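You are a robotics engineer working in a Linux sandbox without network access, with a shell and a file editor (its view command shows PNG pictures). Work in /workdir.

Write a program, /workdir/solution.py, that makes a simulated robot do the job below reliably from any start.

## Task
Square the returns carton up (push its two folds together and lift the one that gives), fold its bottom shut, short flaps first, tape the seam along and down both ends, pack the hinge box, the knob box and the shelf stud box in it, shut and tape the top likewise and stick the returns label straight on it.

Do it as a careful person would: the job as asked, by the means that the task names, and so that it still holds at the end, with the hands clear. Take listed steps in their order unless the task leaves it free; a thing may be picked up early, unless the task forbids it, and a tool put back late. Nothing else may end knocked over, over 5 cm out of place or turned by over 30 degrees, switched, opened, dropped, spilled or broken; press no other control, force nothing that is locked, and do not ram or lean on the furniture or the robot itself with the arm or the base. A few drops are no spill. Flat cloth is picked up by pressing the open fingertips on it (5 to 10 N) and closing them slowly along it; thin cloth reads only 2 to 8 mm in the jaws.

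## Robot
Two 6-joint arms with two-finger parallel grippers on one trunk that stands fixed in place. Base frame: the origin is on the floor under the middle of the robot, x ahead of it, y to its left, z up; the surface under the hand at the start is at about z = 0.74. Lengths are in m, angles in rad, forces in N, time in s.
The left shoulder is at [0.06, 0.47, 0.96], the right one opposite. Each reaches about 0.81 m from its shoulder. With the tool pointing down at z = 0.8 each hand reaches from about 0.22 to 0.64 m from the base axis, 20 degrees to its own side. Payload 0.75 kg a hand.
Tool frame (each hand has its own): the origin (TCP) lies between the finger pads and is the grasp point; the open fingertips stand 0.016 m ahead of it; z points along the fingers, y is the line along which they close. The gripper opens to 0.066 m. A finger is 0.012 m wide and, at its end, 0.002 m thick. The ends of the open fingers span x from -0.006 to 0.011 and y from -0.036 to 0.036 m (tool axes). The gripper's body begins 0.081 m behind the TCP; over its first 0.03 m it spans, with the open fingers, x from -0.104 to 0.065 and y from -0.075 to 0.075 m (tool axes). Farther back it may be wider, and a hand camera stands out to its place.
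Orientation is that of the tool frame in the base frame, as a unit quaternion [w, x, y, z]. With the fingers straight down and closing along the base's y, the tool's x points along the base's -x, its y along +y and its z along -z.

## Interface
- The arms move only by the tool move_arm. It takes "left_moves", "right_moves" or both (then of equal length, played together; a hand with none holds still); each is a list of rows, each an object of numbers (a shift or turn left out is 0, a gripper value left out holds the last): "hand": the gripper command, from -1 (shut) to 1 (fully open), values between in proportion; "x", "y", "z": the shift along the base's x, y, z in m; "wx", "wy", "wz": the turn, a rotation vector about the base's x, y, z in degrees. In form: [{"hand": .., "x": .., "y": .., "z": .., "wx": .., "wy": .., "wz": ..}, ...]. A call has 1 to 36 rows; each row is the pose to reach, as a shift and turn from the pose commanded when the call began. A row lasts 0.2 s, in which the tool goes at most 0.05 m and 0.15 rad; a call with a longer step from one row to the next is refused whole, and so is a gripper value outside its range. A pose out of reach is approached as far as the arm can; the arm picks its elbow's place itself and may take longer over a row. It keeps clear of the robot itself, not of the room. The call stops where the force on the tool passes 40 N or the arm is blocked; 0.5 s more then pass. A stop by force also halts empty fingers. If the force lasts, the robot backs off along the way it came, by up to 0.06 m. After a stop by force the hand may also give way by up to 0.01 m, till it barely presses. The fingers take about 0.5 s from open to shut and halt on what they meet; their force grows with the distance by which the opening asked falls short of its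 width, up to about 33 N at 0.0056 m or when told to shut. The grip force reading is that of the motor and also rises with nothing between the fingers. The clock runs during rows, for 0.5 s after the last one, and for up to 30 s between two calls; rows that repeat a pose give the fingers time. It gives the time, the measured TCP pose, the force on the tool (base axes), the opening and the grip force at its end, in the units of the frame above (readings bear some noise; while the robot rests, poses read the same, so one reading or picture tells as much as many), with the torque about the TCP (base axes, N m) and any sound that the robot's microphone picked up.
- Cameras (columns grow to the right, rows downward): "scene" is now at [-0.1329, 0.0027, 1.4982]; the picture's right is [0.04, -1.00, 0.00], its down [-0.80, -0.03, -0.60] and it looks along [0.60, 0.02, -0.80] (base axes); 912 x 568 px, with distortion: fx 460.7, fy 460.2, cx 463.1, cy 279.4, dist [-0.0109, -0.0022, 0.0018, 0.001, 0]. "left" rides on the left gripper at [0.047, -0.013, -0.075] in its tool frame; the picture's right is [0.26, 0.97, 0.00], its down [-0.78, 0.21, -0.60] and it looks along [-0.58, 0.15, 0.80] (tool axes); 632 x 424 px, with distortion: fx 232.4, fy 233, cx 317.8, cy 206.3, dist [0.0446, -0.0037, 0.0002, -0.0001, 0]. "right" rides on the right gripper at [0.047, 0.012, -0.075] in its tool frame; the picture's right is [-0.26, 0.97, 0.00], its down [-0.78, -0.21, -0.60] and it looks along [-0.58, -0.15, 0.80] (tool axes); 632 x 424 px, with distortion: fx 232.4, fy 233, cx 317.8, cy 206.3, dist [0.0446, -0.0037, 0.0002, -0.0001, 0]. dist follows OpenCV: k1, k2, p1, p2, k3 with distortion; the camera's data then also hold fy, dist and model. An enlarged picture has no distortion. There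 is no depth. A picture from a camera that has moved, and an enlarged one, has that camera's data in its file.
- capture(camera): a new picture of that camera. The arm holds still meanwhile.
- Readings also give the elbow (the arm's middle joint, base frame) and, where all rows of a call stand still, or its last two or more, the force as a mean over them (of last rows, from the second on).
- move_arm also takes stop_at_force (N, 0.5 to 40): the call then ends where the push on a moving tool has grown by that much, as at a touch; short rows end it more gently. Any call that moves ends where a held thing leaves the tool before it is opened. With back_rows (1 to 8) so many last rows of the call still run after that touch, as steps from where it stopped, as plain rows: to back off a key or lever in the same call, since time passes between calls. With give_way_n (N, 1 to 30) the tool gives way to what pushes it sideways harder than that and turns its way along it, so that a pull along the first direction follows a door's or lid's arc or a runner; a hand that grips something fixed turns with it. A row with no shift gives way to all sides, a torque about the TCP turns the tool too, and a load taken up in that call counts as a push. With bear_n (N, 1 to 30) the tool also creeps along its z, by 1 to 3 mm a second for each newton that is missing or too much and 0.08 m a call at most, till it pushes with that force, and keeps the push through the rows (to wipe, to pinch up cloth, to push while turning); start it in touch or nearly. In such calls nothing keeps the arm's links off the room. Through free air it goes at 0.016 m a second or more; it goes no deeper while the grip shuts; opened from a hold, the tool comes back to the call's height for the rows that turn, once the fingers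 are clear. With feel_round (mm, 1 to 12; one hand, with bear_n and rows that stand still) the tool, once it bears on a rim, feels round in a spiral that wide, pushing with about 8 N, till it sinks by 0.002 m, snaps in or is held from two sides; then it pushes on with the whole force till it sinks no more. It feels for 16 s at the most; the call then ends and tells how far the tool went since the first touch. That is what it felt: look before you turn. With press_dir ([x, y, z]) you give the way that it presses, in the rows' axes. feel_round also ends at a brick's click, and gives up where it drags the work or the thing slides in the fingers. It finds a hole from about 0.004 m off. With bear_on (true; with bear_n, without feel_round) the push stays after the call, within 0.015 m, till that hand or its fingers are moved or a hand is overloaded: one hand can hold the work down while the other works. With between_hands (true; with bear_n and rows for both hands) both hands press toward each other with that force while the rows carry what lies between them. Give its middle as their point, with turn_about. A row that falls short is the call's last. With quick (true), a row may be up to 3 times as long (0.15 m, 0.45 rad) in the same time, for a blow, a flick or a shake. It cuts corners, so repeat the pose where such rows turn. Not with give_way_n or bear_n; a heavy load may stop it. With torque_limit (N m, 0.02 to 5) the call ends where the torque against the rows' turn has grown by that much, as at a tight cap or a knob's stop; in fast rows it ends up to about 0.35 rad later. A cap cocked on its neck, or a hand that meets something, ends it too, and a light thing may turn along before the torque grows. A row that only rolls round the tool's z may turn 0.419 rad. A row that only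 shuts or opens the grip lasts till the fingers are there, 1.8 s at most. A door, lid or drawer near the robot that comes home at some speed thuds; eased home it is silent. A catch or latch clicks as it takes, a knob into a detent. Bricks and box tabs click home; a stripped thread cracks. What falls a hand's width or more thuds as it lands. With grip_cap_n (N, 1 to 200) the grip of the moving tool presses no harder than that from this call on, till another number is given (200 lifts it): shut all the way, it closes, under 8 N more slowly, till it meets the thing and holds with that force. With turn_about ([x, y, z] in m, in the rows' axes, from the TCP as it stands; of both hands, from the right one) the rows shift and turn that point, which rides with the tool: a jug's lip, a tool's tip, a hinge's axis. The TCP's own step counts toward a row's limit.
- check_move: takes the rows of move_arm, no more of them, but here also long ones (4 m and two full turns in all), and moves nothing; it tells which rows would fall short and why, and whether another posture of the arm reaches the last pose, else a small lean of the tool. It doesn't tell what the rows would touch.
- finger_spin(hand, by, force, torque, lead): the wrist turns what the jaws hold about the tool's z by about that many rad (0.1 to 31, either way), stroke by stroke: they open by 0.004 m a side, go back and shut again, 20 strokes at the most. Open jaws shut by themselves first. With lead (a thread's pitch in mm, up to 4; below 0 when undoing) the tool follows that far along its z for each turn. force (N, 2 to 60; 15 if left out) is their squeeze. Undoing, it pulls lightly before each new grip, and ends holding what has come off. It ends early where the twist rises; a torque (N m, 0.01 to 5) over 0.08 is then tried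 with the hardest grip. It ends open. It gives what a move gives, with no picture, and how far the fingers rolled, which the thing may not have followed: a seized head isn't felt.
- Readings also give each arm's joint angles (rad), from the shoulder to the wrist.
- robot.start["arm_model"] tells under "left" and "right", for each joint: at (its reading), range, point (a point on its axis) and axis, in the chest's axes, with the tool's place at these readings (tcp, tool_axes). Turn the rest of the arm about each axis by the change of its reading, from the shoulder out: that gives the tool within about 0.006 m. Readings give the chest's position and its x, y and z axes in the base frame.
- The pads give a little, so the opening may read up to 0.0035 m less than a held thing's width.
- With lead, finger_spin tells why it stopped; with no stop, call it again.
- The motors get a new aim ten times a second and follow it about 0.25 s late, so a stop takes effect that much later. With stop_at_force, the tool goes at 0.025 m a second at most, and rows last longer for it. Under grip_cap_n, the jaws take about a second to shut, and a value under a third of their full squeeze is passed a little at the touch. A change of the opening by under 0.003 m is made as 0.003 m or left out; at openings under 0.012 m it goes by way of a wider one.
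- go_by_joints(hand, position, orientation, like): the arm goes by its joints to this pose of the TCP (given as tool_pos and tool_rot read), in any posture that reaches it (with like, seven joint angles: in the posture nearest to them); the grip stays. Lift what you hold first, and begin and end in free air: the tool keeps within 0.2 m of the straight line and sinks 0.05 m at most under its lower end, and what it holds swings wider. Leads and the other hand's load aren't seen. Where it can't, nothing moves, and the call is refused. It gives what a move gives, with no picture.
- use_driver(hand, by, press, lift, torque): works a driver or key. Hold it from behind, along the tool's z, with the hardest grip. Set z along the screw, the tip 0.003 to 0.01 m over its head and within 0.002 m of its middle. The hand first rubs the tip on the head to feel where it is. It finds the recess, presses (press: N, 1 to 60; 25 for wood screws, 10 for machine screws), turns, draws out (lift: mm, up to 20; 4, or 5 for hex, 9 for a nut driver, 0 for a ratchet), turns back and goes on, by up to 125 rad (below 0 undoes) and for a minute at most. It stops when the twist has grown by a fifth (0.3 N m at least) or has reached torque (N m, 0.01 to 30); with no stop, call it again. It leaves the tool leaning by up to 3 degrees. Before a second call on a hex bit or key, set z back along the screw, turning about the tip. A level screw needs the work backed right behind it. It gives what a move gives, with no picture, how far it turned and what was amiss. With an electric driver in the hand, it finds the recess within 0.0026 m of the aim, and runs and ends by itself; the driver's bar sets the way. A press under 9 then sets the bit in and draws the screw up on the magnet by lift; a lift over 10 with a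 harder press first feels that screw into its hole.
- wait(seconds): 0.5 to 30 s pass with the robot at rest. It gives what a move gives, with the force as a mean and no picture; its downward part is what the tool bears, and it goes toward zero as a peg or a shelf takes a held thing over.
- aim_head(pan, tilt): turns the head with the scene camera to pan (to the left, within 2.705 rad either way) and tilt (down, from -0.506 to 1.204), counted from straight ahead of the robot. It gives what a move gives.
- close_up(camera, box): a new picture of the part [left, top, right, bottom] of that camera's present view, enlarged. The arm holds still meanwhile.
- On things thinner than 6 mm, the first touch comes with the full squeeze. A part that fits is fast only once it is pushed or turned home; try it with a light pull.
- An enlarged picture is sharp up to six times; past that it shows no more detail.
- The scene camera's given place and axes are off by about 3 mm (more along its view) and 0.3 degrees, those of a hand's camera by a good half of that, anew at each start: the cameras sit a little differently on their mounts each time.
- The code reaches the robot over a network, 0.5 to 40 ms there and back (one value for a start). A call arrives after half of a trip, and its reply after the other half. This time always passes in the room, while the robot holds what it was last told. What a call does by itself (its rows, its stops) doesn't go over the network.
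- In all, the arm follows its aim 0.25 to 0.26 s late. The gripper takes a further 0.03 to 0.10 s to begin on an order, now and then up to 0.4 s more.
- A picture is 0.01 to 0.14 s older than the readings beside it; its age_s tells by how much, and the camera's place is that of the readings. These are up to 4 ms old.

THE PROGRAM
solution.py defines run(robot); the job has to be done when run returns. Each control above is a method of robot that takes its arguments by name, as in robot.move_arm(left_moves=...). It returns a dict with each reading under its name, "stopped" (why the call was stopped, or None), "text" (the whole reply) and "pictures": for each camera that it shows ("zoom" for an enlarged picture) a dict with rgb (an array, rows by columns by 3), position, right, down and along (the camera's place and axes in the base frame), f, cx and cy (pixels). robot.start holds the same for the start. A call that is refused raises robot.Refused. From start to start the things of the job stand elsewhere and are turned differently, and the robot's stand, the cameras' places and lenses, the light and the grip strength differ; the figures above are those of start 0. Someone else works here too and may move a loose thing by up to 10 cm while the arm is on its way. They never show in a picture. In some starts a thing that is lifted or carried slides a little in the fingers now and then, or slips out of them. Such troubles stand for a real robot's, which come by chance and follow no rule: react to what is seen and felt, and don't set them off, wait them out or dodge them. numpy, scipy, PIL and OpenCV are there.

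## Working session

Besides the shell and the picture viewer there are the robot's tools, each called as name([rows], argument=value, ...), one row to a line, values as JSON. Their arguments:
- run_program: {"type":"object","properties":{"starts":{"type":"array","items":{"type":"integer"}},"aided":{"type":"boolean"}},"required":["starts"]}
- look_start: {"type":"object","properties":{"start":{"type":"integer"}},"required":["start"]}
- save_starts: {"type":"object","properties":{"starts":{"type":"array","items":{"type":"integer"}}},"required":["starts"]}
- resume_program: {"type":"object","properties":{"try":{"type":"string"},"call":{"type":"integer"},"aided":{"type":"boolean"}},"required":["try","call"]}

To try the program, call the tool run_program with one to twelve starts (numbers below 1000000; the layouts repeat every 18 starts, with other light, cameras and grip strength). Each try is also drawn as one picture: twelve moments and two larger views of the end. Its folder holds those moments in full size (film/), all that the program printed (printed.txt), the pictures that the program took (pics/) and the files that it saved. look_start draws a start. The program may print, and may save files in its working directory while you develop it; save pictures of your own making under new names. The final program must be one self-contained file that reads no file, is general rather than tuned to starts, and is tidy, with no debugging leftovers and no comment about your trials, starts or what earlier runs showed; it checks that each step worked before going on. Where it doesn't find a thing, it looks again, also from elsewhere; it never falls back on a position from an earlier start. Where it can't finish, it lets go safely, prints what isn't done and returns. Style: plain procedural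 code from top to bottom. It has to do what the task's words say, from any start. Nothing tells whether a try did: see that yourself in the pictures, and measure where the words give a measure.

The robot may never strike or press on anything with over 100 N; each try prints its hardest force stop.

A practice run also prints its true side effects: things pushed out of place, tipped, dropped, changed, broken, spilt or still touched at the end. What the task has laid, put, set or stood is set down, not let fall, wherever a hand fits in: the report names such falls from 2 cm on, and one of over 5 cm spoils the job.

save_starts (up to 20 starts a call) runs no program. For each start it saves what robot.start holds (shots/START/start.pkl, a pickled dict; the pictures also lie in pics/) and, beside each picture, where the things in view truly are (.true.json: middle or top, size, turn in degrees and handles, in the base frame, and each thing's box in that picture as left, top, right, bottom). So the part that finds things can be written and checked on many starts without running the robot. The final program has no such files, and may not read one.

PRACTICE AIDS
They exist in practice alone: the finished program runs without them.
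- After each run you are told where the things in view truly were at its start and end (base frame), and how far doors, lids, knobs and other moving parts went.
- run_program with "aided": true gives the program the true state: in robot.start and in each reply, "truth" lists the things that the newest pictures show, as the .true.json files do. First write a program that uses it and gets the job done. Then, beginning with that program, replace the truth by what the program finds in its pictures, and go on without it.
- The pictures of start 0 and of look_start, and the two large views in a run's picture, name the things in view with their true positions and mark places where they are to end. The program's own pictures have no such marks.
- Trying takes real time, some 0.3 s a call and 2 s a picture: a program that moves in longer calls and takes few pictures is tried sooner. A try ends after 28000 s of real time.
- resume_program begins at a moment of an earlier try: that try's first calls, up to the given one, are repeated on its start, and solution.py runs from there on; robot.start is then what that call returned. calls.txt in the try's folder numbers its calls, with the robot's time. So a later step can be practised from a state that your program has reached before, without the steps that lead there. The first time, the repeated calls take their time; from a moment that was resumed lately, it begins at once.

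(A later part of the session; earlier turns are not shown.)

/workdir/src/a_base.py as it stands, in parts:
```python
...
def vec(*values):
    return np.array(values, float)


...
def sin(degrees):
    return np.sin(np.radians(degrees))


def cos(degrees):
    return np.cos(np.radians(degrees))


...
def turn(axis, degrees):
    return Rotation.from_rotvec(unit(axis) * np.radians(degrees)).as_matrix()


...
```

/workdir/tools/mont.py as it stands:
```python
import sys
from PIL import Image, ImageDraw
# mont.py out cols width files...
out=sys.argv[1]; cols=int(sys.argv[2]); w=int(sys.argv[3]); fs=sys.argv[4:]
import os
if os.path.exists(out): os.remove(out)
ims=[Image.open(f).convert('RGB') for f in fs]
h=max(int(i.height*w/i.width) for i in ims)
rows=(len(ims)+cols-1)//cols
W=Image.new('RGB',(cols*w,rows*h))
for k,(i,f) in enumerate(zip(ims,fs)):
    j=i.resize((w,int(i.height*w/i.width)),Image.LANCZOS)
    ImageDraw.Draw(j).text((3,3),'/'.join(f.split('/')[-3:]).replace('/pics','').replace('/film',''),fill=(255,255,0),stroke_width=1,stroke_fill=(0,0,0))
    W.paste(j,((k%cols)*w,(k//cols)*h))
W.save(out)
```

run_program(starts=[18,19,20,21,22,23,24,25,26], aided=true)

```text
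start 18: the program ran to its end; ended at 5 s after 5 calls; force stops 0; side effects: none; picture: runs/069_start18/film.png
truly, at the start (base frame, m): returns carton middle [0.375, -0.132, 0.742], turned -90.0 degrees; hinge box middle [0.338, 0.208, 0.759], turned -56.0 degrees; returns carton inside top [0.331, -0.133, 0.818], turned -90.0 degrees; knob box middle [0.325, 0.058, 0.759], turned 24.0 degrees; shelf stud box middle [0.531, 0.038, 0.754], turned 117.0 degrees; returns label middle [0.523, 0.204, 0.815], turned -117.0 degrees; returns carton left wall middle [0.375, -0.097, 0.748], turned to 2.0 degrees (shut 90.0, open 0.0); returns carton left top flap middle [0.46, -0.097, 0.748], turned to 0.0 degrees (shut 90.0, open 0.0); returns carton front top flap middle [0.464, -0.132, 0.742], turned to 0.0 degrees (shut 90.0, open 0.0); returns carton back wall middle [0.376, -0.282, 0.751], turned to 178.0 degrees (shut 90.0, open 0.0); returns carton left bottom flap middle [0.29, -0.098, 0.748], turned to 0.0 degrees (shut 90.0, open 0.0); returns carton front bottom flap middle [0.287, -0.133, 0.742], turned to 0.0 degrees (shut 90.0, open 0.0); returns carton back top flap middle [0.465, -0.282, 0.751], turned to 0.0 degrees (shut 90.0, open 0.0); returns carton back bottom flap middle [0.288, -0.283, 0.751], turned to 0.0 degrees (shut 90.0, open 0.0); label feeder middle [0.546, 0.193, 0.777], turned -117.0 degrees; leaflet middle [0.803, -0.18, 0.873], turned -82.0 degrees
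truly, at the end (base frame, m): returns carton middle [0.375, -0.132, 0.742], turned -90.0 degrees; hinge box middle [0.338, 0.208, 0.759], turned -56.0 degrees; returns carton inside top [0.331, -0.133, 0.818], turned -90.0 degrees; knob box middle [0.325, 0.058, 0.759], turned 24.0 degrees; shelf stud box middle [0.531, 0.038, 0.754], turned 117.0 degrees; returns label middle [0.523, 0.204, 0.815], turned -117.0 degrees; blue tape gun middle [0.5, -0.542, 0.769], turned 10.0 degrees; returns carton back bottom flap middle [0.288, -0.283, 0.751], turned to 0.0 degrees (shut 90.0, open 0.0)
truly, parts that move: returns carton left wall turns from 90 (shut) to 0 (open) degrees: 2 at the start, 2 to 2 on the way, 2 at the end; returns carton left top flap turns from 90 (shut) to 0 (open) degrees: 0 at the start, 0 to 0 on the way, 0 at the end; returns carton front top flap turns from 90 (shut) to 0 (open) degrees: 0 at the start, 0 to 0 on the way, 0 at the end; returns carton back wall turns from 90 (shut) to 0 (open) degrees: 178 at the start, 178 to 178 on the way, 178 at the end; returns carton left bottom flap turns from 90 (shut) to 0 (open) degrees: 0 at the start, 0 to 0 on the way, 0 at the end; returns carton front bottom flap turns from 90 (shut) to 0 (open) degrees: 0 at the start, 0 to 0 on the way, 0 at the end; returns carton back top flap turns from 90 (shut) to 0 (open) degrees: 0 at the start, 0 to 0 on the way, 0 at the end; returns carton back bottom flap turns from 90 (shut) to 0 (open) degrees: 0 at the start, 0 to 0 on the way, 0 at the end
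['pictures', 'stopped', 'taken', 'text']

start 19: the program ran to its end; ended at 5 s after 5 calls; force stops 0; side effects: none; picture: runs/069_start19/film.png
truly, at the start (base frame, m): returns carton middle [0.434, -0.083, 0.742], turned -79.0 degrees; hinge box middle [0.262, 0.247, 0.759], turned 177.0 degrees; returns carton inside top [0.39, -0.092, 0.818], turned -79.0 degrees; knob box middle [0.282, 0.078, 0.759], turned 100.0 degrees; shelf stud box middle [0.428, 0.098, 0.754], turned -31.0 degrees; returns label middle [0.401, 0.241, 0.815], turned -64.0 degrees; returns carton left bottom flap middle [0.344, -0.065, 0.748], turned to 0.0 degrees (shut 90.0, open 0.0); returns carton front bottom flap middle [0.347, -0.1, 0.742], turned to 0.0 degrees (shut 90.0, open 0.0); returns carton left wall middle [0.427, -0.049, 0.748], turned to 2.0 degrees (shut 90.0, open 0.0); returns carton back bottom flap middle [0.375, -0.247, 0.751], turned to 0.0 degrees (shut 90.0, open 0.0); returns carton left top flap middle [0.511, -0.032, 0.748], turned to 0.0 degrees (shut 90.0, open 0.0); label feeder middle [0.424, 0.252, 0.777], turned -64.0 degrees; returns carton front top flap middle [0.521, -0.066, 0.742], turned to 0.0 degrees (shut 90.0, open 0.0); returns carton back wall middle [0.463, -0.23, 0.751], turned to 178.0 degrees (shut 90.0, open 0.0); returns carton back top flap middle [0.55, -0.213, 0.751], turned to 0.0 degrees (shut 90.0, open 0.0); leaflet middle [0.72, -0.114, 0.873], turned -78.0 degrees
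truly, at the end (base frame, m): returns carton middle [0.434, -0.083, 0.742], turned -79.0 degrees; hinge box middle [0.262, 0.247, 0.759], turned 177.0 degrees; returns carton inside top [0.39, -0.092, 0.818], turned -79.0 degrees; knob box middle [0.282, 0.078, 0.759], turned 100.0 degrees; shelf stud box middle [0.428, 0.098, 0.754], turned -31.0 degrees; returns label middle [0.401, 0.241, 0.815], turned -64.0 degrees; blue tape gun middle [0.497, -0.549, 0.769], turned 15.0 degrees
truly, parts that move: returns carton left bottom flap turns from 90 (shut) to 0 (open) degrees: 0 at the start, 0 to 0 on the way, 0 at the end; returns carton front bottom flap turns from 90 (shut) to 0 (open) degrees: 0 at the start, 0 to 0 on the way, 0 at the end; returns carton left wall turns from 90 (shut) to 0 (open) degrees: 2 at the start, 2 to 2 on the way, 2 at the end; returns carton back bottom flap turns from 90 (shut) to 0 (open) degrees: 0 at the start, 0 to 0 on the way, 0 at the end; returns carton left top flap turns from 90 (shut) to 0 (open) degrees: 0 at the start, 0 to 0 on the way, 0 at the end; returns carton front top flap turns from 90 (shut) to 0 (open) degrees: 0 at the start, 0 to 0 on the way, 0 at the end; returns carton back wall turns from 90 (shut) to 0 (open) degrees: 178 at the start, 178 to 178 on the way, 178 at the end; returns carton back top flap turns from 90 (shut) to 0 (open) degrees: 0 at the start, 0 to 0 on the way, 0 at the end
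['pictures', 'stopped', 'taken', 'text']

start 20: the program ran to its end; ended at 5 s after 5 calls; force stops 0; side effects: none; picture: runs/069_start20/film.png
truly, at the start (base frame, m): returns carton middle [0.482, -0.081, 0.742], turned -95.0 degrees; hinge box middle [0.424, 0.277, 0.759], turned 153.0 degrees; returns carton inside top [0.437, -0.078, 0.818], turned -95.0 degrees; knob box middle [0.405, 0.121, 0.759], turned -10.0 degrees; shelf stud box middle [0.553, 0.091, 0.754], turned 23.0 degrees; returns label middle [0.602, 0.258, 0.815], turned -66.0 degrees; label feeder middle [0.626, 0.268, 0.777], turned -66.0 degrees; returns carton front bottom flap middle [0.393, -0.074, 0.742], turned to 0.0 degrees (shut 90.0, open 0.0); returns carton left bottom flap middle [0.4, -0.039, 0.748], turned to 0.0 degrees (shut 90.0, open 0.0); returns carton back bottom flap middle [0.381, -0.223, 0.751], turned to 0.0 degrees (shut 90.0, open 0.0); returns carton left wall middle [0.485, -0.046, 0.748], turned to 2.0 degrees (shut 90.0, open 0.0); returns carton right bottom flap middle [0.382, -0.259, 0.744], turned to -0.0 degrees (shut 90.0, open 0.0); returns carton back wall middle [0.469, -0.231, 0.751], turned to 178.0 degrees (shut 90.0, open 0.0); returns carton left top flap middle [0.569, -0.053, 0.748], turned to 0.0 degrees (shut 90.0, open 0.0); returns carton front top flap middle [0.57, -0.088, 0.742], turned to 0.0 degrees (shut 90.0, open 0.0)
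truly, at the end (base frame, m): returns carton middle [0.482, -0.081, 0.742], turned -95.0 degrees; hinge box middle [0.424, 0.277, 0.759], turned 153.0 degrees; returns carton inside top [0.437, -0.078, 0.818], turned -95.0 degrees; knob box middle [0.405, 0.121, 0.759], turned -10.0 degrees; shelf stud box middle [0.553, 0.091, 0.754], turned 23.0 degrees; returns label middle [0.602, 0.258, 0.815], turned -66.0 degrees; blue tape gun middle [0.493, -0.453, 0.769], turned 4.0 degrees
truly, parts that move: returns carton front bottom flap turns from 90 (shut) to 0 (open) degrees: 0 at the start, 0 to 0 on the way, 0 at the end; returns carton left bottom flap turns from 90 (shut) to 0 (open) degrees: 0 at the start, 0 to 0 on the way, 0 at the end; returns carton back bottom flap turns from 90 (shut) to 0 (open) degrees: 0 at the start, 0 to 0 on the way, 0 at the end; returns carton left wall turns from 90 (shut) to 0 (open) degrees: 2 at the start, 2 to 2 on the way, 2 at the end; returns carton right bottom flap turns from 90 (shut) to 0 (open) degrees: -0 at the start, -0 to -0 on the way, -0 at the end; returns carton back wall turns from 90 (shut) to 0 (open) degrees: 178 at the start, 178 to 178 on the way, 178 at the end; returns carton left top flap turns from 90 (shut) to 0 (open) degrees: 0 at the start, 0 to 0 on the way, 0 at the end; returns carton front top flap turns from 90 (shut) to 0 (open) degrees: 0 at the start, 0 to 0 on the way, 0 at the end
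['pictures', 'stopped', 'taken', 'text']

start 21: the program ran to its end; ended at 6 s after 5 calls; force stops 0; side effects: none; picture: runs/069_start21/film.png
truly, at the start (base frame, m): returns carton middle [0.389, -0.041, 0.742], turned -114.0 degrees; hinge box middle [0.442, 0.133, 0.759], turned -9.0 degrees; returns carton inside top [0.348, -0.023, 0.818], turned -114.0 degrees; knob box middle [0.26, 0.187, 0.759], turned -75.0 degrees; shelf stud box middle [0.32, 0.311, 0.754], turned -73.0 degrees; returns label middle [0.451, 0.263, 0.815], turned -75.0 degrees; label feeder middle [0.476, 0.269, 0.777], turned -75.0 degrees; returns carton left bottom flap middle [0.326, 0.026, 0.748], turned to 0.0 degrees (shut 90.0, open 0.0); returns carton front bottom flap middle [0.308, -0.005, 0.742], turned to 0.0 degrees (shut 90.0, open 0.0); returns carton left wall middle [0.403, -0.008, 0.748], turned to 2.0 degrees (shut 90.0, open 0.0); returns carton back bottom flap middle [0.247, -0.142, 0.751], turned to 0.0 degrees (shut 90.0, open 0.0); returns carton back wall middle [0.329, -0.178, 0.751], turned to 178.0 degrees (shut 90.0, open 0.0); returns carton left top flap middle [0.481, -0.043, 0.748], turned to 0.0 degrees (shut 90.0, open 0.0); returns carton front top flap middle [0.47, -0.076, 0.742], turned to 0.0 degrees (shut 90.0, open 0.0); returns carton back top flap middle [0.41, -0.214, 0.751], turned to 0.0 degrees (shut 90.0, open 0.0); leaflet middle [0.702, -0.026, 0.873], turned -94.0 degrees
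truly, at the end (base frame, m): returns carton middle [0.389, -0.041, 0.742], turned -114.0 degrees; hinge box middle [0.442, 0.133, 0.759], turned -9.0 degrees; returns carton inside top [0.348, -0.023, 0.818], turned -114.0 degrees; knob box middle [0.26, 0.187, 0.759], turned -75.0 degrees; shelf stud box middle [0.32, 0.311, 0.754], turned -73.0 degrees; returns label middle [0.451, 0.263, 0.815], turned -75.0 degrees; blue tape gun middle [0.355, -0.405, 0.769], turned -1.0 degrees
truly, parts that move: returns carton left bottom flap turns from 90 (shut) to 0 (open) degrees: 0 at the start, 0 to 0 on the way, 0 at the end; returns carton front bottom flap turns from 90 (shut) to 0 (open) degrees: 0 at the start, 0 to 0 on the way, 0 at the end; returns carton left wall turns from 90 (shut) to 0 (open) degrees: 2 at the start, 2 to 2 on the way, 2 at the end; returns carton back bottom flap turns from 90 (shut) to 0 (open) degrees: 0 at the start, 0 to 0 on the way, 0 at the end; returns carton back wall turns from 90 (shut) to 0 (open) degrees: 178 at the start, 178 to 178 on the way, 178 at the end; returns carton left top flap turns from 90 (shut) to 0 (open) degrees: 0 at the start, 0 to 0 on the way, 0 at the end; returns carton front top flap turns from 90 (shut) to 0 (open) degrees: 0 at the start, 0 to 0 on the way, 0 at the end; returns carton back top flap turns from 90 (shut) to 0 (open) degrees: 0 at the start, 0 to 0 on the way, 0 at the end
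['pictures', 'stopped', 'taken', 'text']

start 22: the program ran to its end; ended at 5 s after 5 calls; force stops 0; side effects: none; picture: runs/069_start22/film.png
truly, at the start (base frame, m): returns carton middle [0.434, -0.153, 0.742], turned -91.0 degrees; hinge box middle [0.503, 0.21, 0.759], turned -86.0 degrees; returns carton inside top [0.389, -0.153, 0.818], turned -91.0 degrees; knob box middle [0.385, 0.104, 0.759], turned 10.0 degrees; shelf stud box middle [0.616, 0.061, 0.754], turned -178.0 degrees; returns label middle [0.605, 0.189, 0.815], turned -106.0 degrees; returns carton left bottom flap middle [0.349, -0.117, 0.748], turned to 0.0 degrees (shut 90.0, open 0.0); returns carton left wall middle [0.434, -0.118, 0.748], turned to 2.0 degrees (shut 90.0, open 0.0); returns carton front bottom flap middle [0.345, -0.152, 0.742], turned to 0.0 degrees (shut 90.0, open 0.0); returns carton left top flap middle [0.519, -0.12, 0.748], turned to 0.0 degrees (shut 90.0, open 0.0); returns carton front top flap middle [0.523, -0.155, 0.742], turned to 0.0 degrees (shut 90.0, open 0.0); returns carton back bottom flap middle [0.343, -0.302, 0.751], turned to 0.0 degrees (shut 90.0, open 0.0); returns carton back wall middle [0.432, -0.303, 0.751], turned to 178.0 degrees (shut 90.0, open 0.0); returns carton back top flap middle [0.52, -0.305, 0.751], turned to 0.0 degrees (shut 90.0, open 0.0); label feeder middle [0.63, 0.182, 0.777], turned -106.0 degrees; blue tape gun middle [0.517, -0.514, 0.769], turned 7.0 degrees
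truly, at the end (base frame, m): returns carton middle [0.434, -0.153, 0.742], turned -91.0 degrees; hinge box middle [0.503, 0.21, 0.759], turned -86.0 degrees; returns carton inside top [0.389, -0.153, 0.818], turned -91.0 degrees; knob box middle [0.385, 0.104, 0.759], turned 10.0 degrees; shelf stud box middle [0.616, 0.061, 0.754], turned -178.0 degrees; returns label middle [0.605, 0.189, 0.815], turned -106.0 degrees; blue tape gun middle [0.517, -0.514, 0.769], turned 7.0 degrees; returns carton right bottom flap middle [0.346, -0.337, 0.744], turned to -0.0 degrees (shut 90.0, open 0.0); returns carton right wall middle [0.431, -0.339, 0.744], turned to 2.0 degrees (shut 90.0, open 0.0); returns carton back bottom flap middle [0.343, -0.302, 0.751], turned to 0.0 degrees (shut 90.0, open 0.0)
truly, parts that move: returns carton left bottom flap turns from 90 (shut) to 0 (open) degrees: 0 at the start, 0 to 0 on the way, 0 at the end; returns carton left wall turns from 90 (shut) to 0 (open) degrees: 2 at the start, 2 to 2 on the way, 2 at the end; returns carton front bottom flap turns from 90 (shut) to 0 (open) degrees: 0 at the start, 0 to 0 on the way, 0 at the end; returns carton left top flap turns from 90 (shut) to 0 (open) degrees: 0 at the start, 0 to 0 on the way, 0 at the end; returns carton front top flap turns from 90 (shut) to 0 (open) degrees: 0 at the start, 0 to 0 on the way, 0 at the end; returns carton back bottom flap turns from 90 (shut) to 0 (open) degrees: 0 at the start, 0 to 0 on the way, 0 at the end; returns carton back wall turns from 90 (shut) to 0 (open) degrees: 178 at the start, 178 to 178 on the way, 178 at the end; returns carton back top flap turns from 90 (shut) to 0 (open) degrees: 0 at the start, 0 to 0 on the way, 0 at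 the end
['pictures', 'stopped', 'taken', 'text']

start 23: the program ran to its end; ended at 5 s after 5 calls; force stops 0; side effects: none; picture: runs/069_start23/film.png
truly, at the start (base frame, m): returns carton middle [0.507, -0.152, 0.742], turned -100.0 degrees; hinge box middle [0.448, 0.242, 0.759], turned 179.0 degrees; returns carton inside top [0.463, -0.145, 0.818], turned -100.0 degrees; knob box middle [0.351, 0.072, 0.759], turned 33.0 degrees; shelf stud box middle [0.526, 0.04, 0.754], turned 158.0 degrees; returns label middle [0.585, 0.174, 0.815], turned -97.0 degrees; label feeder middle [0.611, 0.17, 0.777], turned -97.0 degrees; returns carton front bottom flap middle [0.419, -0.137, 0.742], turned to 0.0 degrees (shut 90.0, open 0.0); returns carton back bottom flap middle [0.394, -0.285, 0.751], turned to 0.0 degrees (shut 90.0, open 0.0); returns carton left bottom flap middle [0.429, -0.103, 0.748], turned to 0.0 degrees (shut 90.0, open 0.0); returns carton right bottom flap middle [0.392, -0.32, 0.744], turned to -0.0 degrees (shut 90.0, open 0.0); returns carton back wall middle [0.482, -0.3, 0.751], turned to 178.0 degrees (shut 90.0, open 0.0); returns carton left wall middle [0.513, -0.118, 0.748], turned to 2.0 degrees (shut 90.0, open 0.0); returns carton left top flap middle [0.596, -0.132, 0.748], turned to 0.0 degrees (shut 90.0, open 0.0); returns carton front top flap middle [0.594, -0.167, 0.742], turned to 0.0 degrees (shut 90.0, open 0.0); returns carton back top flap middle [0.569, -0.315, 0.751], turned to 0.0 degrees (shut 90.0, open 0.0)
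truly, at the end (base frame, m): returns carton middle [0.507, -0.152, 0.742], turned -100.0 degrees; hinge box middle [0.448, 0.242, 0.759], turned 179.0 degrees; returns carton inside top [0.463, -0.145, 0.818], turned -100.0 degrees; knob box middle [0.351, 0.072, 0.759], turned 33.0 degrees; shelf stud box middle [0.526, 0.04, 0.754], turned 158.0 degrees; returns label middle [0.585, 0.174, 0.815], turned -97.0 degrees; blue tape gun middle [0.52, -0.564, 0.769], turned 37.0 degrees; returns carton right bottom flap middle [0.392, -0.32, 0.744], turned to -0.0 degrees (shut 90.0, open 0.0); returns carton right wall middle [0.476, -0.335, 0.744], turned to 2.0 degrees (shut 90.0, open 0.0)
truly, parts that move: returns carton front bottom flap turns from 90 (shut) to 0 (open) degrees: 0 at the start, 0 to 0 on the way, 0 at the end; returns carton back bottom flap turns from 90 (shut) to 0 (open) degrees: 0 at the start, 0 to 0 on the way, 0 at the end; returns carton left bottom flap turns from 90 (shut) to 0 (open) degrees: 0 at the start, 0 to 0 on the way, 0 at the end; returns carton right bottom flap turns from 90 (shut) to 0 (open) degrees: -0 at the start, -0 to -0 on the way, -0 at the end; returns carton back wall turns from 90 (shut) to 0 (open) degrees: 178 at the start, 178 to 178 on the way, 178 at the end; returns carton left wall turns from 90 (shut) to 0 (open) degrees: 2 at the start, 2 to 2 on the way, 2 at the end; returns carton left top flap turns from 90 (shut) to 0 (open) degrees: 0 at the start, 0 to 0 on the way, 0 at the end; returns carton front top flap turns from 90 (shut) to 0 (open) degrees: 0 at the start, 0 to 0 on the way, 0 at the end
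['pictures', 'stopped', 'taken', 'text']

start 24: the program ran to its end; ended at 6 s after 5 calls; force stops 0; side effects: none; picture: runs/069_start24/film.png
truly, at the start (base frame, m): returns carton middle [0.424, -0.061, 0.742], turned -84.0 degrees; hinge box middle [0.448, 0.281, 0.759], turned -33.0 degrees; returns carton inside top [0.38, -0.066, 0.818], turned -84.0 degrees; knob box middle [0.37, 0.113, 0.759], turned 163.0 degrees; shelf stud box middle [0.526, 0.162, 0.754], turned 54.0 degrees; returns label middle [0.557, 0.31, 0.815], turned -95.0 degrees; returns carton left bottom flap middle [0.336, -0.036, 0.748], turned to 0.0 degrees (shut 90.0, open 0.0); returns carton front bottom flap middle [0.336, -0.071, 0.742], turned to 0.0 degrees (shut 90.0, open 0.0); returns carton left wall middle [0.42, -0.026, 0.748], turned to 2.0 degrees (shut 90.0, open 0.0); returns carton back bottom flap middle [0.352, -0.22, 0.751], turned to 0.0 degrees (shut 90.0, open 0.0); label feeder middle [0.583, 0.308, 0.777], turned -95.0 degrees; returns carton back wall middle [0.441, -0.21, 0.751], turned to 178.0 degrees (shut 90.0, open 0.0); returns carton left top flap middle [0.504, -0.017, 0.748], turned to 0.0 degrees (shut 90.0, open 0.0); returns carton front top flap middle [0.512, -0.051, 0.742], turned to 0.0 degrees (shut 90.0, open 0.0); returns carton back top flap middle [0.529, -0.2, 0.751], turned to 0.0 degrees (shut 90.0, open 0.0)
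truly, at the end (base frame, m): returns carton middle [0.424, -0.061, 0.742], turned -84.0 degrees; hinge box middle [0.448, 0.281, 0.759], turned -33.0 degrees; returns carton inside top [0.38, -0.066, 0.818], turned -84.0 degrees; knob box middle [0.37, 0.113, 0.759], turned 163.0 degrees; shelf stud box middle [0.526, 0.162, 0.754], turned 54.0 degrees; returns label middle [0.557, 0.31, 0.815], turned -95.0 degrees; blue tape gun middle [0.436, -0.401, 0.769], turned 14.0 degrees
truly, parts that move: returns carton left bottom flap turns from 90 (shut) to 0 (open) degrees: 0 at the start, 0 to 0 on the way, 0 at the end; returns carton front bottom flap turns from 90 (shut) to 0 (open) degrees: 0 at the start, 0 to 0 on the way, 0 at the end; returns carton left wall turns from 90 (shut) to 0 (open) degrees: 2 at the start, 2 to 2 on the way, 2 at the end; returns carton back bottom flap turns from 90 (shut) to 0 (open) degrees: 0 at the start, 0 to 0 on the way, 0 at the end; returns carton back wall turns from 90 (shut) to 0 (open) degrees: 178 at the start, 178 to 178 on the way, 178 at the end; returns carton left top flap turns from 90 (shut) to 0 (open) degrees: 0 at the start, 0 to 0 on the way, 0 at the end; returns carton front top flap turns from 90 (shut) to 0 (open) degrees: 0 at the start, 0 to 0 on the way, 0 at the end; returns carton back top flap turns from 90 (shut) to 0 (open) degrees: 0 at the start, 0 to 0 on the way, 0 at the end
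['pictures', 'stopped', 'taken', 'text']

start 25: the program ran to its end; ended at 5 s after 5 calls; force stops 0; side effects: none; picture: runs/069_start25/film.png
truly, at the start (base frame, m): returns carton middle [0.456, -0.183, 0.742], turned -58.0 degrees; hinge box middle [0.47, 0.157, 0.759], turned 29.0 degrees; returns carton inside top [0.419, -0.207, 0.818], turned -58.0 degrees; knob box middle [0.495, 0.004, 0.759], turned 178.0 degrees; shelf stud box middle [0.642, -0.072, 0.754], turned 24.0 degrees; returns label middle [0.66, 0.116, 0.815], turned -66.0 degrees; returns carton left bottom flap middle [0.366, -0.199, 0.748], turned to 0.0 degrees (shut 90.0, open 0.0); returns carton front bottom flap middle [0.381, -0.231, 0.742], turned to 0.0 degrees (shut 90.0, open 0.0); returns carton left wall middle [0.438, -0.154, 0.748], turned to 2.0 degrees (shut 90.0, open 0.0); returns carton left top flap middle [0.51, -0.109, 0.748], turned to 0.0 degrees (shut 90.0, open 0.0); returns carton back bottom flap middle [0.461, -0.358, 0.751], turned to 0.0 degrees (shut 90.0, open 0.0); returns carton front top flap middle [0.532, -0.136, 0.742], turned to 0.0 degrees (shut 90.0, open 0.0); returns carton back wall middle [0.536, -0.31, 0.751], turned to 178.0 degrees (shut 90.0, open 0.0); returns carton back top flap middle [0.611, -0.263, 0.751], turned to 0.0 degrees (shut 90.0, open 0.0); label feeder middle [0.684, 0.127, 0.777], turned -66.0 degrees
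truly, at the end (base frame, m): returns carton middle [0.456, -0.183, 0.742], turned -58.0 degrees; hinge box middle [0.47, 0.157, 0.759], turned 29.0 degrees; returns carton inside top [0.419, -0.207, 0.818], turned -58.0 degrees; knob box middle [0.495, 0.004, 0.759], turned 178.0 degrees; shelf stud box middle [0.642, -0.072, 0.754], turned 24.0 degrees; returns label middle [0.66, 0.116, 0.815], turned -66.0 degrees; blue tape gun middle [0.571, -0.606, 0.769], turned -8.0 degrees; returns carton back bottom flap middle [0.461, -0.358, 0.751], turned to 0.0 degrees (shut 90.0, open 0.0)
truly, parts that move: returns carton left bottom flap turns from 90 (shut) to 0 (open) degrees: 0 at the start, 0 to 0 on the way, 0 at the end; returns carton front bottom flap turns from 90 (shut) to 0 (open) degrees: 0 at the start, 0 to 0 on the way, 0 at the end; returns carton left wall turns from 90 (shut) to 0 (open) degrees: 2 at the start, 2 to 2 on the way, 2 at the end; returns carton left top flap turns from 90 (shut) to 0 (open) degrees: 0 at the start, 0 to 0 on the way, 0 at the end; returns carton back bottom flap turns from 90 (shut) to 0 (open) degrees: 0 at the start, 0 to 0 on the way, 0 at the end; returns carton front top flap turns from 90 (shut) to 0 (open) degrees: 0 at the start, 0 to 0 on the way, 0 at the end; returns carton back wall turns from 90 (shut) to 0 (open) degrees: 178 at the start, 178 to 178 on the way, 178 at the end; returns carton back top flap turns from 90 (shut) to 0 (open) degrees: 0 at the start, 0 to 0 on the way, 0 at the end
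['pictures', 'stopped', 'taken', 'text']

start 26: the program ran to its end; ended at 5 s after 5 calls; force stops 0; side effects: none; picture: runs/069_start26/film.png
truly, at the start (base frame, m): returns carton middle [0.421, -0.145, 0.742], turned -117.0 degrees; hinge box middle [0.334, 0.161, 0.759], turned -1.0 degrees; returns carton inside top [0.381, -0.125, 0.818], turned -117.0 degrees; knob box middle [0.467, 0.048, 0.759], turned -174.0 degrees; shelf stud box middle [0.596, -0.041, 0.754], turned -97.0 degrees; returns label middle [0.574, 0.117, 0.815], turned -91.0 degrees; returns carton left bottom flap middle [0.361, -0.076, 0.748], turned to 0.0 degrees (shut 90.0, open 0.0); returns carton front bottom flap middle [0.342, -0.105, 0.742], turned to 0.0 degrees (shut 90.0, open 0.0); returns carton back bottom flap middle [0.274, -0.239, 0.751], turned to 0.0 degrees (shut 90.0, open 0.0); returns carton left wall middle [0.437, -0.114, 0.748], turned to 2.0 degrees (shut 90.0, open 0.0); returns carton back wall middle [0.353, -0.279, 0.751], turned to 178.0 degrees (shut 90.0, open 0.0); returns carton left top flap middle [0.513, -0.153, 0.748], turned to 0.0 degrees (shut 90.0, open 0.0); returns carton front top flap middle [0.5, -0.186, 0.742], turned to 0.0 degrees (shut 90.0, open 0.0); returns carton back top flap middle [0.432, -0.319, 0.751], turned to 0.0 degrees (shut 90.0, open 0.0); label feeder middle [0.6, 0.117, 0.777], turned -91.0 degrees
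truly, at the end (base frame, m): returns carton middle [0.421, -0.145, 0.742], turned -117.0 degrees; hinge box middle [0.334, 0.161, 0.759], turned -1.0 degrees; returns carton inside top [0.381, -0.125, 0.818], turned -117.0 degrees; knob box middle [0.467, 0.048, 0.759], turned -174.0 degrees; shelf stud box middle [0.596, -0.041, 0.754], turned -97.0 degrees; returns label middle [0.574, 0.117, 0.815], turned -91.0 degrees; blue tape gun middle [0.528, -0.57, 0.769], turned 1.0 degrees; returns carton right top flap middle [0.413, -0.349, 0.744], turned to -0.0 degrees (shut 90.0, open 0.0); returns carton back top flap middle [0.432, -0.319, 0.751], turned to 0.0 degrees (shut 90.0, open 0.0)
truly, parts that move: returns carton left bottom flap turns from 90 (shut) to 0 (open) degrees: 0 at the start, 0 to 0 on the way, 0 at the end; returns carton front bottom flap turns from 90 (shut) to 0 (open) degrees: 0 at the start, 0 to 0 on the way, 0 at the end; returns carton back bottom flap turns from 90 (shut) to 0 (open) degrees: 0 at the start, 0 to 0 on the way, 0 at the end; returns carton left wall turns from 90 (shut) to 0 (open) degrees: 2 at the start, 2 to 2 on the way, 2 at the end; returns carton back wall turns from 90 (shut) to 0 (open) degrees: 178 at the start, 178 to 178 on the way, 178 at the end; returns carton left top flap turns from 90 (shut) to 0 (open) degrees: 0 at the start, 0 to 0 on the way, 0 at the end; returns carton front top flap turns from 90 (shut) to 0 (open) degrees: 0 at the start, 0 to 0 on the way, 0 at the end; returns carton back top flap turns from 90 (shut) to 0 (open) degrees: 0 at the start, 0 to 0 on the way, 0 at the end
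['pictures', 'stopped', 'taken', 'text']
```

```bash
cd /workdir; ls runs/069_start25/pics; python3 tools/mont.py m.png 2 912 runs/069_start25/pics/*3_scene.png runs/069_start21/pics/*3_scene.png runs/069_start19/pics/*4_zoom.png runs/069_start21/pics/*5_zoom.png; python3 -c "
import pickle
o=pickle.load(open('runs/069_start21/survey.pkl','rb'))
for p,t in o: print(p['rgb'].shape,p['f'],[x['name'] for x in t if 'carton' not in x['name']])
print([x for x in o[0][1] if x['name'] in('leaflet','blue tape gun')])"
```

```text
000_left.json
000_left.png
000_right.json
000_right.png
000_scene.json
000_scene.png
004_scene.json
004_scene.png
005_zoom.json
005_zoom.png
006_zoom.json
006_zoom.png
(568, 912, 3) 407.0 ['hinge box', 'knob box', 'shelf stud box', 'returns label', 'blue tape gun']
(572, 912, 3) 853.6 ['hinge box', 'knob box', 'shelf stud box', 'returns label', 'blue tape gun']
(572, 912, 3) 835.1 ['hinge box', 'knob box', 'shelf stud box', 'returns label', 'blue tape gun']
[{'name': 'blue tape gun', 'centre': [0.355, -0.405, 0.769], 'size': [0.307, 0.125, 0.058], 'yaw': -1.0, 'tilt': 0, 'foot_top_z': [0.74, 0.798], 'handles': [[0.261, -0.421, 0.769]]}]Traceback (most recent call last):
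  File "/workdir/tools/mont.py", line 7, in <module>
    ims=[Image.open(f).convert('RGB') for f in fs]
         ~~~~~~~~~~^^^
    fp = builtins.open(filename, "rb")
FileNotFoundError: [Errno 2] No such file or directory: 'runs/069_start25/pics/*3_scene.png'
```

View /workdir/m.png

```text
The path /workdir/m.png does not exist. Please provide a valid path.
```

```bash
cd /workdir && python3 tools/mont.py m.png 2 912 runs/069_start25/pics/004_scene.png runs/069_start21/pics/004_scene.png runs/069_start19/pics/005_zoom.png runs/069_start21/pics/006_zoom.png; python3 -c "
import pickle
for k in range(18,27):
    o=pickle.load(open(f'runs/069_start{k}/survey.pkl','rb'))
    print(k,[(p['rgb'].shape[:2],p['f']) for p,t in o],[x['name'] for x in o[0][1] if x['name'] in('leaflet','label feeder','returns carton')])"
```

```text
18 [((568, 912), 443.2), ((572, 912), 930.9), ((572, 912), 911.2)] ['returns carton']
19 [((568, 912), 460.1), ((572, 912), 966.6), ((572, 912), 946.6)] ['returns carton']
20 [((568, 912), 480.9), ((572, 912), 1011.1), ((572, 912), 990.0)] ['returns carton']
21 [((568, 912), 407.0), ((572, 912), 853.6), ((572, 912), 835.1)] ['returns carton']
22 [((568, 912), 454.4), ((572, 912), 954.5), ((572, 912), 934.7)] ['returns carton']
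23 [((568, 912), 493.9), ((572, 912), 1038.9), ((572, 912), 1017.3)] ['returns carton']
24 [((568, 912), 399.0), ((572, 912), 836.7), ((572, 912), 818.2)] ['returns carton']
25 [((568, 912), 379.4), ((572, 912), 794.8), ((572, 912), 777.0)] ['returns carton']
26 [((568, 912), 393.1), ((572, 912), 824.1), ((572, 912), 805.9)] ['returns carton']
```

View /workdir/m.png

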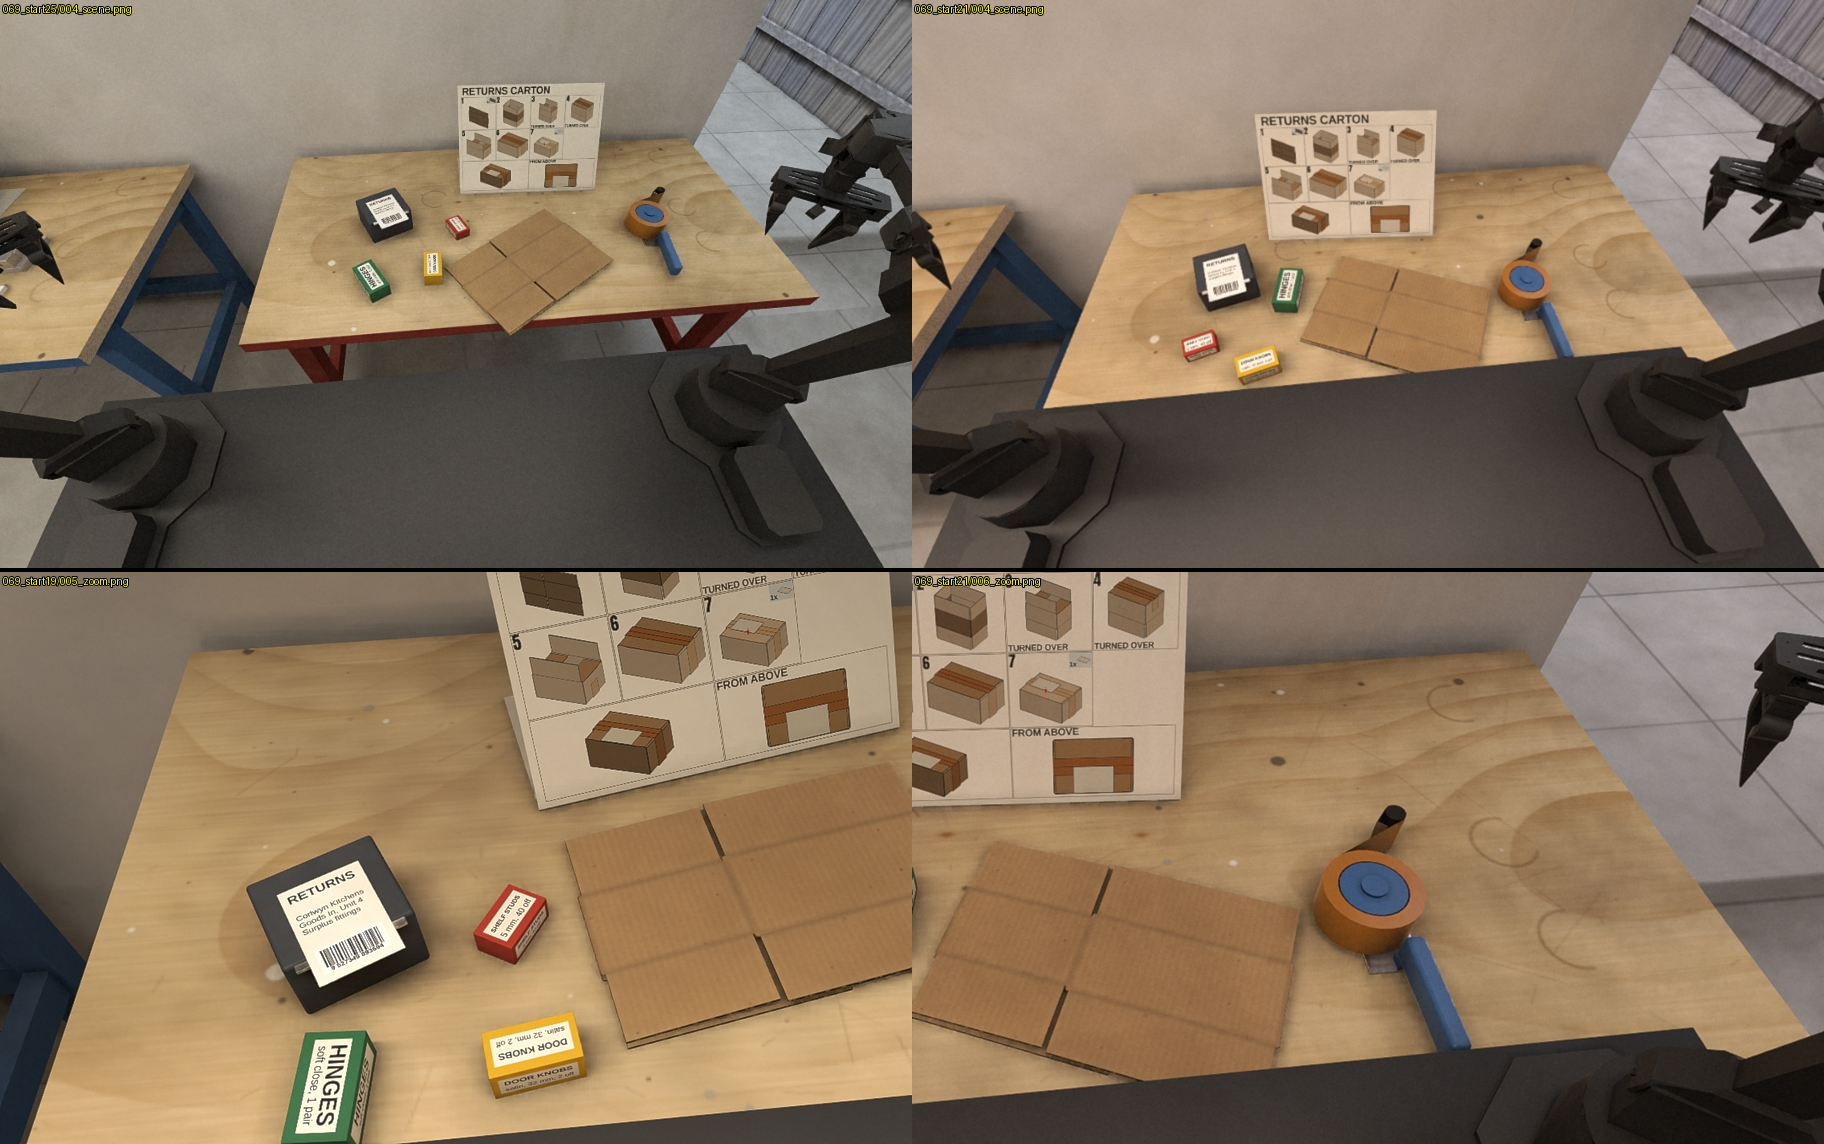

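```bash
cd /workdir && cat > src/b_vision.py <<'E'


# ------------------------------------------------------------------ seeing

def project(picture, points):
    d = np.asarray(points) - picture['position']
    depth = np.maximum(d @ picture['along'], 0.01)
    x, y = d @ picture['right'] / depth, d @ picture['down'] / depth
    if 'dist' in picture:
        r2 = np.minimum(x * x + y * y, 4)
        bulge = 1 + picture['dist'][0] * r2 + picture['dist'][1] * r2 * r2
        x, y = x * bulge, y * bulge
    return np.stack([picture['cx'] + picture['f'] * x, picture['cy'] + picture['f'] * y], -1)
E
python3 - <<'E'
import pickle,json,numpy as np,cv2
exec(open('/workdir/src/a_base.py').read()+open('/workdir/src/b_vision.py').read())
np.set_printoptions(precision=2,suppress=True,linewidth=190)
from collections import defaultdict
out=defaultdict(list)
for k in range(18,27):
    o=pickle.load(open(f'runs/069_start{k}/survey.pkl','rb')); p,T=o[0]
    LL=lambda p: np.log(cv2.GaussianBlur(p['rgb'].astype('f'),(0,0),0.8)+4)
    def samp(p,P):
        uv=project(p,P).reshape(-1,1,2).astype('f'); ok=(uv[...,0]>0)&(uv[...,0]<911)&(uv[...,1]>0)&(uv[...,1]<567)
        return cv2.remap(LL(p),uv[...,0],uv[...,1],1)[ok]
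    Xg,Yg=np.meshgrid(np.arange(0.6,0.34,-0.004),np.arange(0.38,-0.6,-0.004)); P=np.stack([Xg,Yg,0*Xg+0.74],-1)
    q=samp(p,P); q=q[q.mean(1)>np.median(q.mean(1))]; w=np.median(q,0)
    F=lambda q: np.c_[(q-w)[:,0]-(q-w)[:,1],(q-w)[:,1]-(q-w)[:,2],(q-w)[:,1]]
    d={t['name']:t for t in T}
    for n in ('hinge box','knob box','shelf stud box'):
        t=d[n]; R=turn(Z,t['yaw']); s=np.array(t['size'])/2
        q=F(samp(o[1][0],np.array([t['centre']+R@(s*[a,b,1]) for a in np.linspace(-1,1,40) for b in np.linspace(-1,1,20)])))
        key={'hinge box':q[:,0],'knob box':-q[:,1],'shelf stud box':-q[:,0]}[n]
        out[n].append(np.median(q[key<np.percentile(key,30)],0))
    t=d['returns label']; q=F(samp(o[1][0],np.array([t['centre']+vec(a,b,0) for a in np.linspace(-.03,.03,20) for b in np.linspace(-.03,.03,20)]))); out['label'].append(np.median(q[q[:,2]>np.median(q[:,2])],0))
    R=turn(Z,t['yaw']); out['feeder'].append(np.median(F(samp(o[1][0],np.array([t['centre']+R@vec(a,b,0) for a in (-.049,.049) for b in np.linspace(-.01,.05,20)]))),0))
    t=d['blue tape gun']; R=turn(Z,t['yaw']); G=lambda pts: np.median(F(samp(o[2][0],np.array([t['centre']+R@vec(*x) for x in pts]))),0)
    out['handle'].append(G([(a,-0.0175,0.015) for a in np.linspace(-.12,-.05,9)]))
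    out['hub'].append(G([(0.036+0.025*cos(a),0.0085+0.025*sin(a),0.025) for a in range(0,360,20)]))
    out['roll'].append(G([(0.036+0.046*cos(a),0.0085+0.046*sin(a),0.025) for a in range(0,360,20)]))
    out['rollside'].append(G([(0.036+0.054*cos(a),0.0085+0.054*sin(a),0.0) for a in range(110,160,5)]))
    out['platform'].append(np.median(F(samp(p,np.array([(0.15,y,0.83) for y in np.linspace(-.2,.2,9)]))),0))
    Lf={18:(0.803,-0.18),19:(0.72,-0.114),21:(0.702,-0.026),26:(0.75,-0.25)}
    if k in Lf:
        q=F(samp(p,np.array([(Lf[k][0]-0.05,Lf[k][1]+y,z) for y in np.linspace(-.15,.15,30) for z in np.linspace(.8,.95,20)]))); out['leaflet'].append(np.median(q,0))
for n,v in out.items(): v=np.array(v); print('%-15s'%n,'min',v.min(0),'med',np.median(v,0),'max',v.max(0))
E
```

```text
hinge box       min [-0.78  0.09 -0.47] med [-0.73  0.11 -0.41] max [-0.68  0.15 -0.27]
knob box        min [ 0.03  0.73 -0.05] med [0.1 1.  0. ] max [0.12 1.05 0.14]
shelf stud box  min [ 0.65 -0.03 -1.09] med [ 0.83 -0.01 -1.  ] max [ 0.88  0.03 -0.84]
label           min [-0.17 -0.27  0.2 ] med [-0.12 -0.22  0.32] max [-0.1  -0.21  0.37]
feeder          min [-0.16 -0.31 -1.09] med [-0.15 -0.3  -0.93] max [-0.14 -0.27 -0.77]
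handle          min [-0.53 -0.62 -1.  ] med [-0.45 -0.61 -0.49] max [-0.39 -0.58 -0.37]
hub             min [-0.58 -0.66 -0.72] med [-0.51 -0.64 -0.61] max [-0.49 -0.63 -0.48]
roll            min [ 0.21  0.1  -0.74] med [ 0.25  0.34 -0.5 ] max [ 0.31  0.56 -0.35]
rollside        min [ 0.33  0.6  -1.03] med [ 0.35  0.67 -0.87] max [ 0.36  0.74 -0.84]
platform        min [-0.11 -0.26 -0.96] med [-0.1  -0.26 -0.87] max [-0.09 -0.22 -0.62]
leaflet         min [-0.08 -0.18  0.02] med [-0.08 -0.17  0.06] max [-0.08 -0.17  0.15]
```

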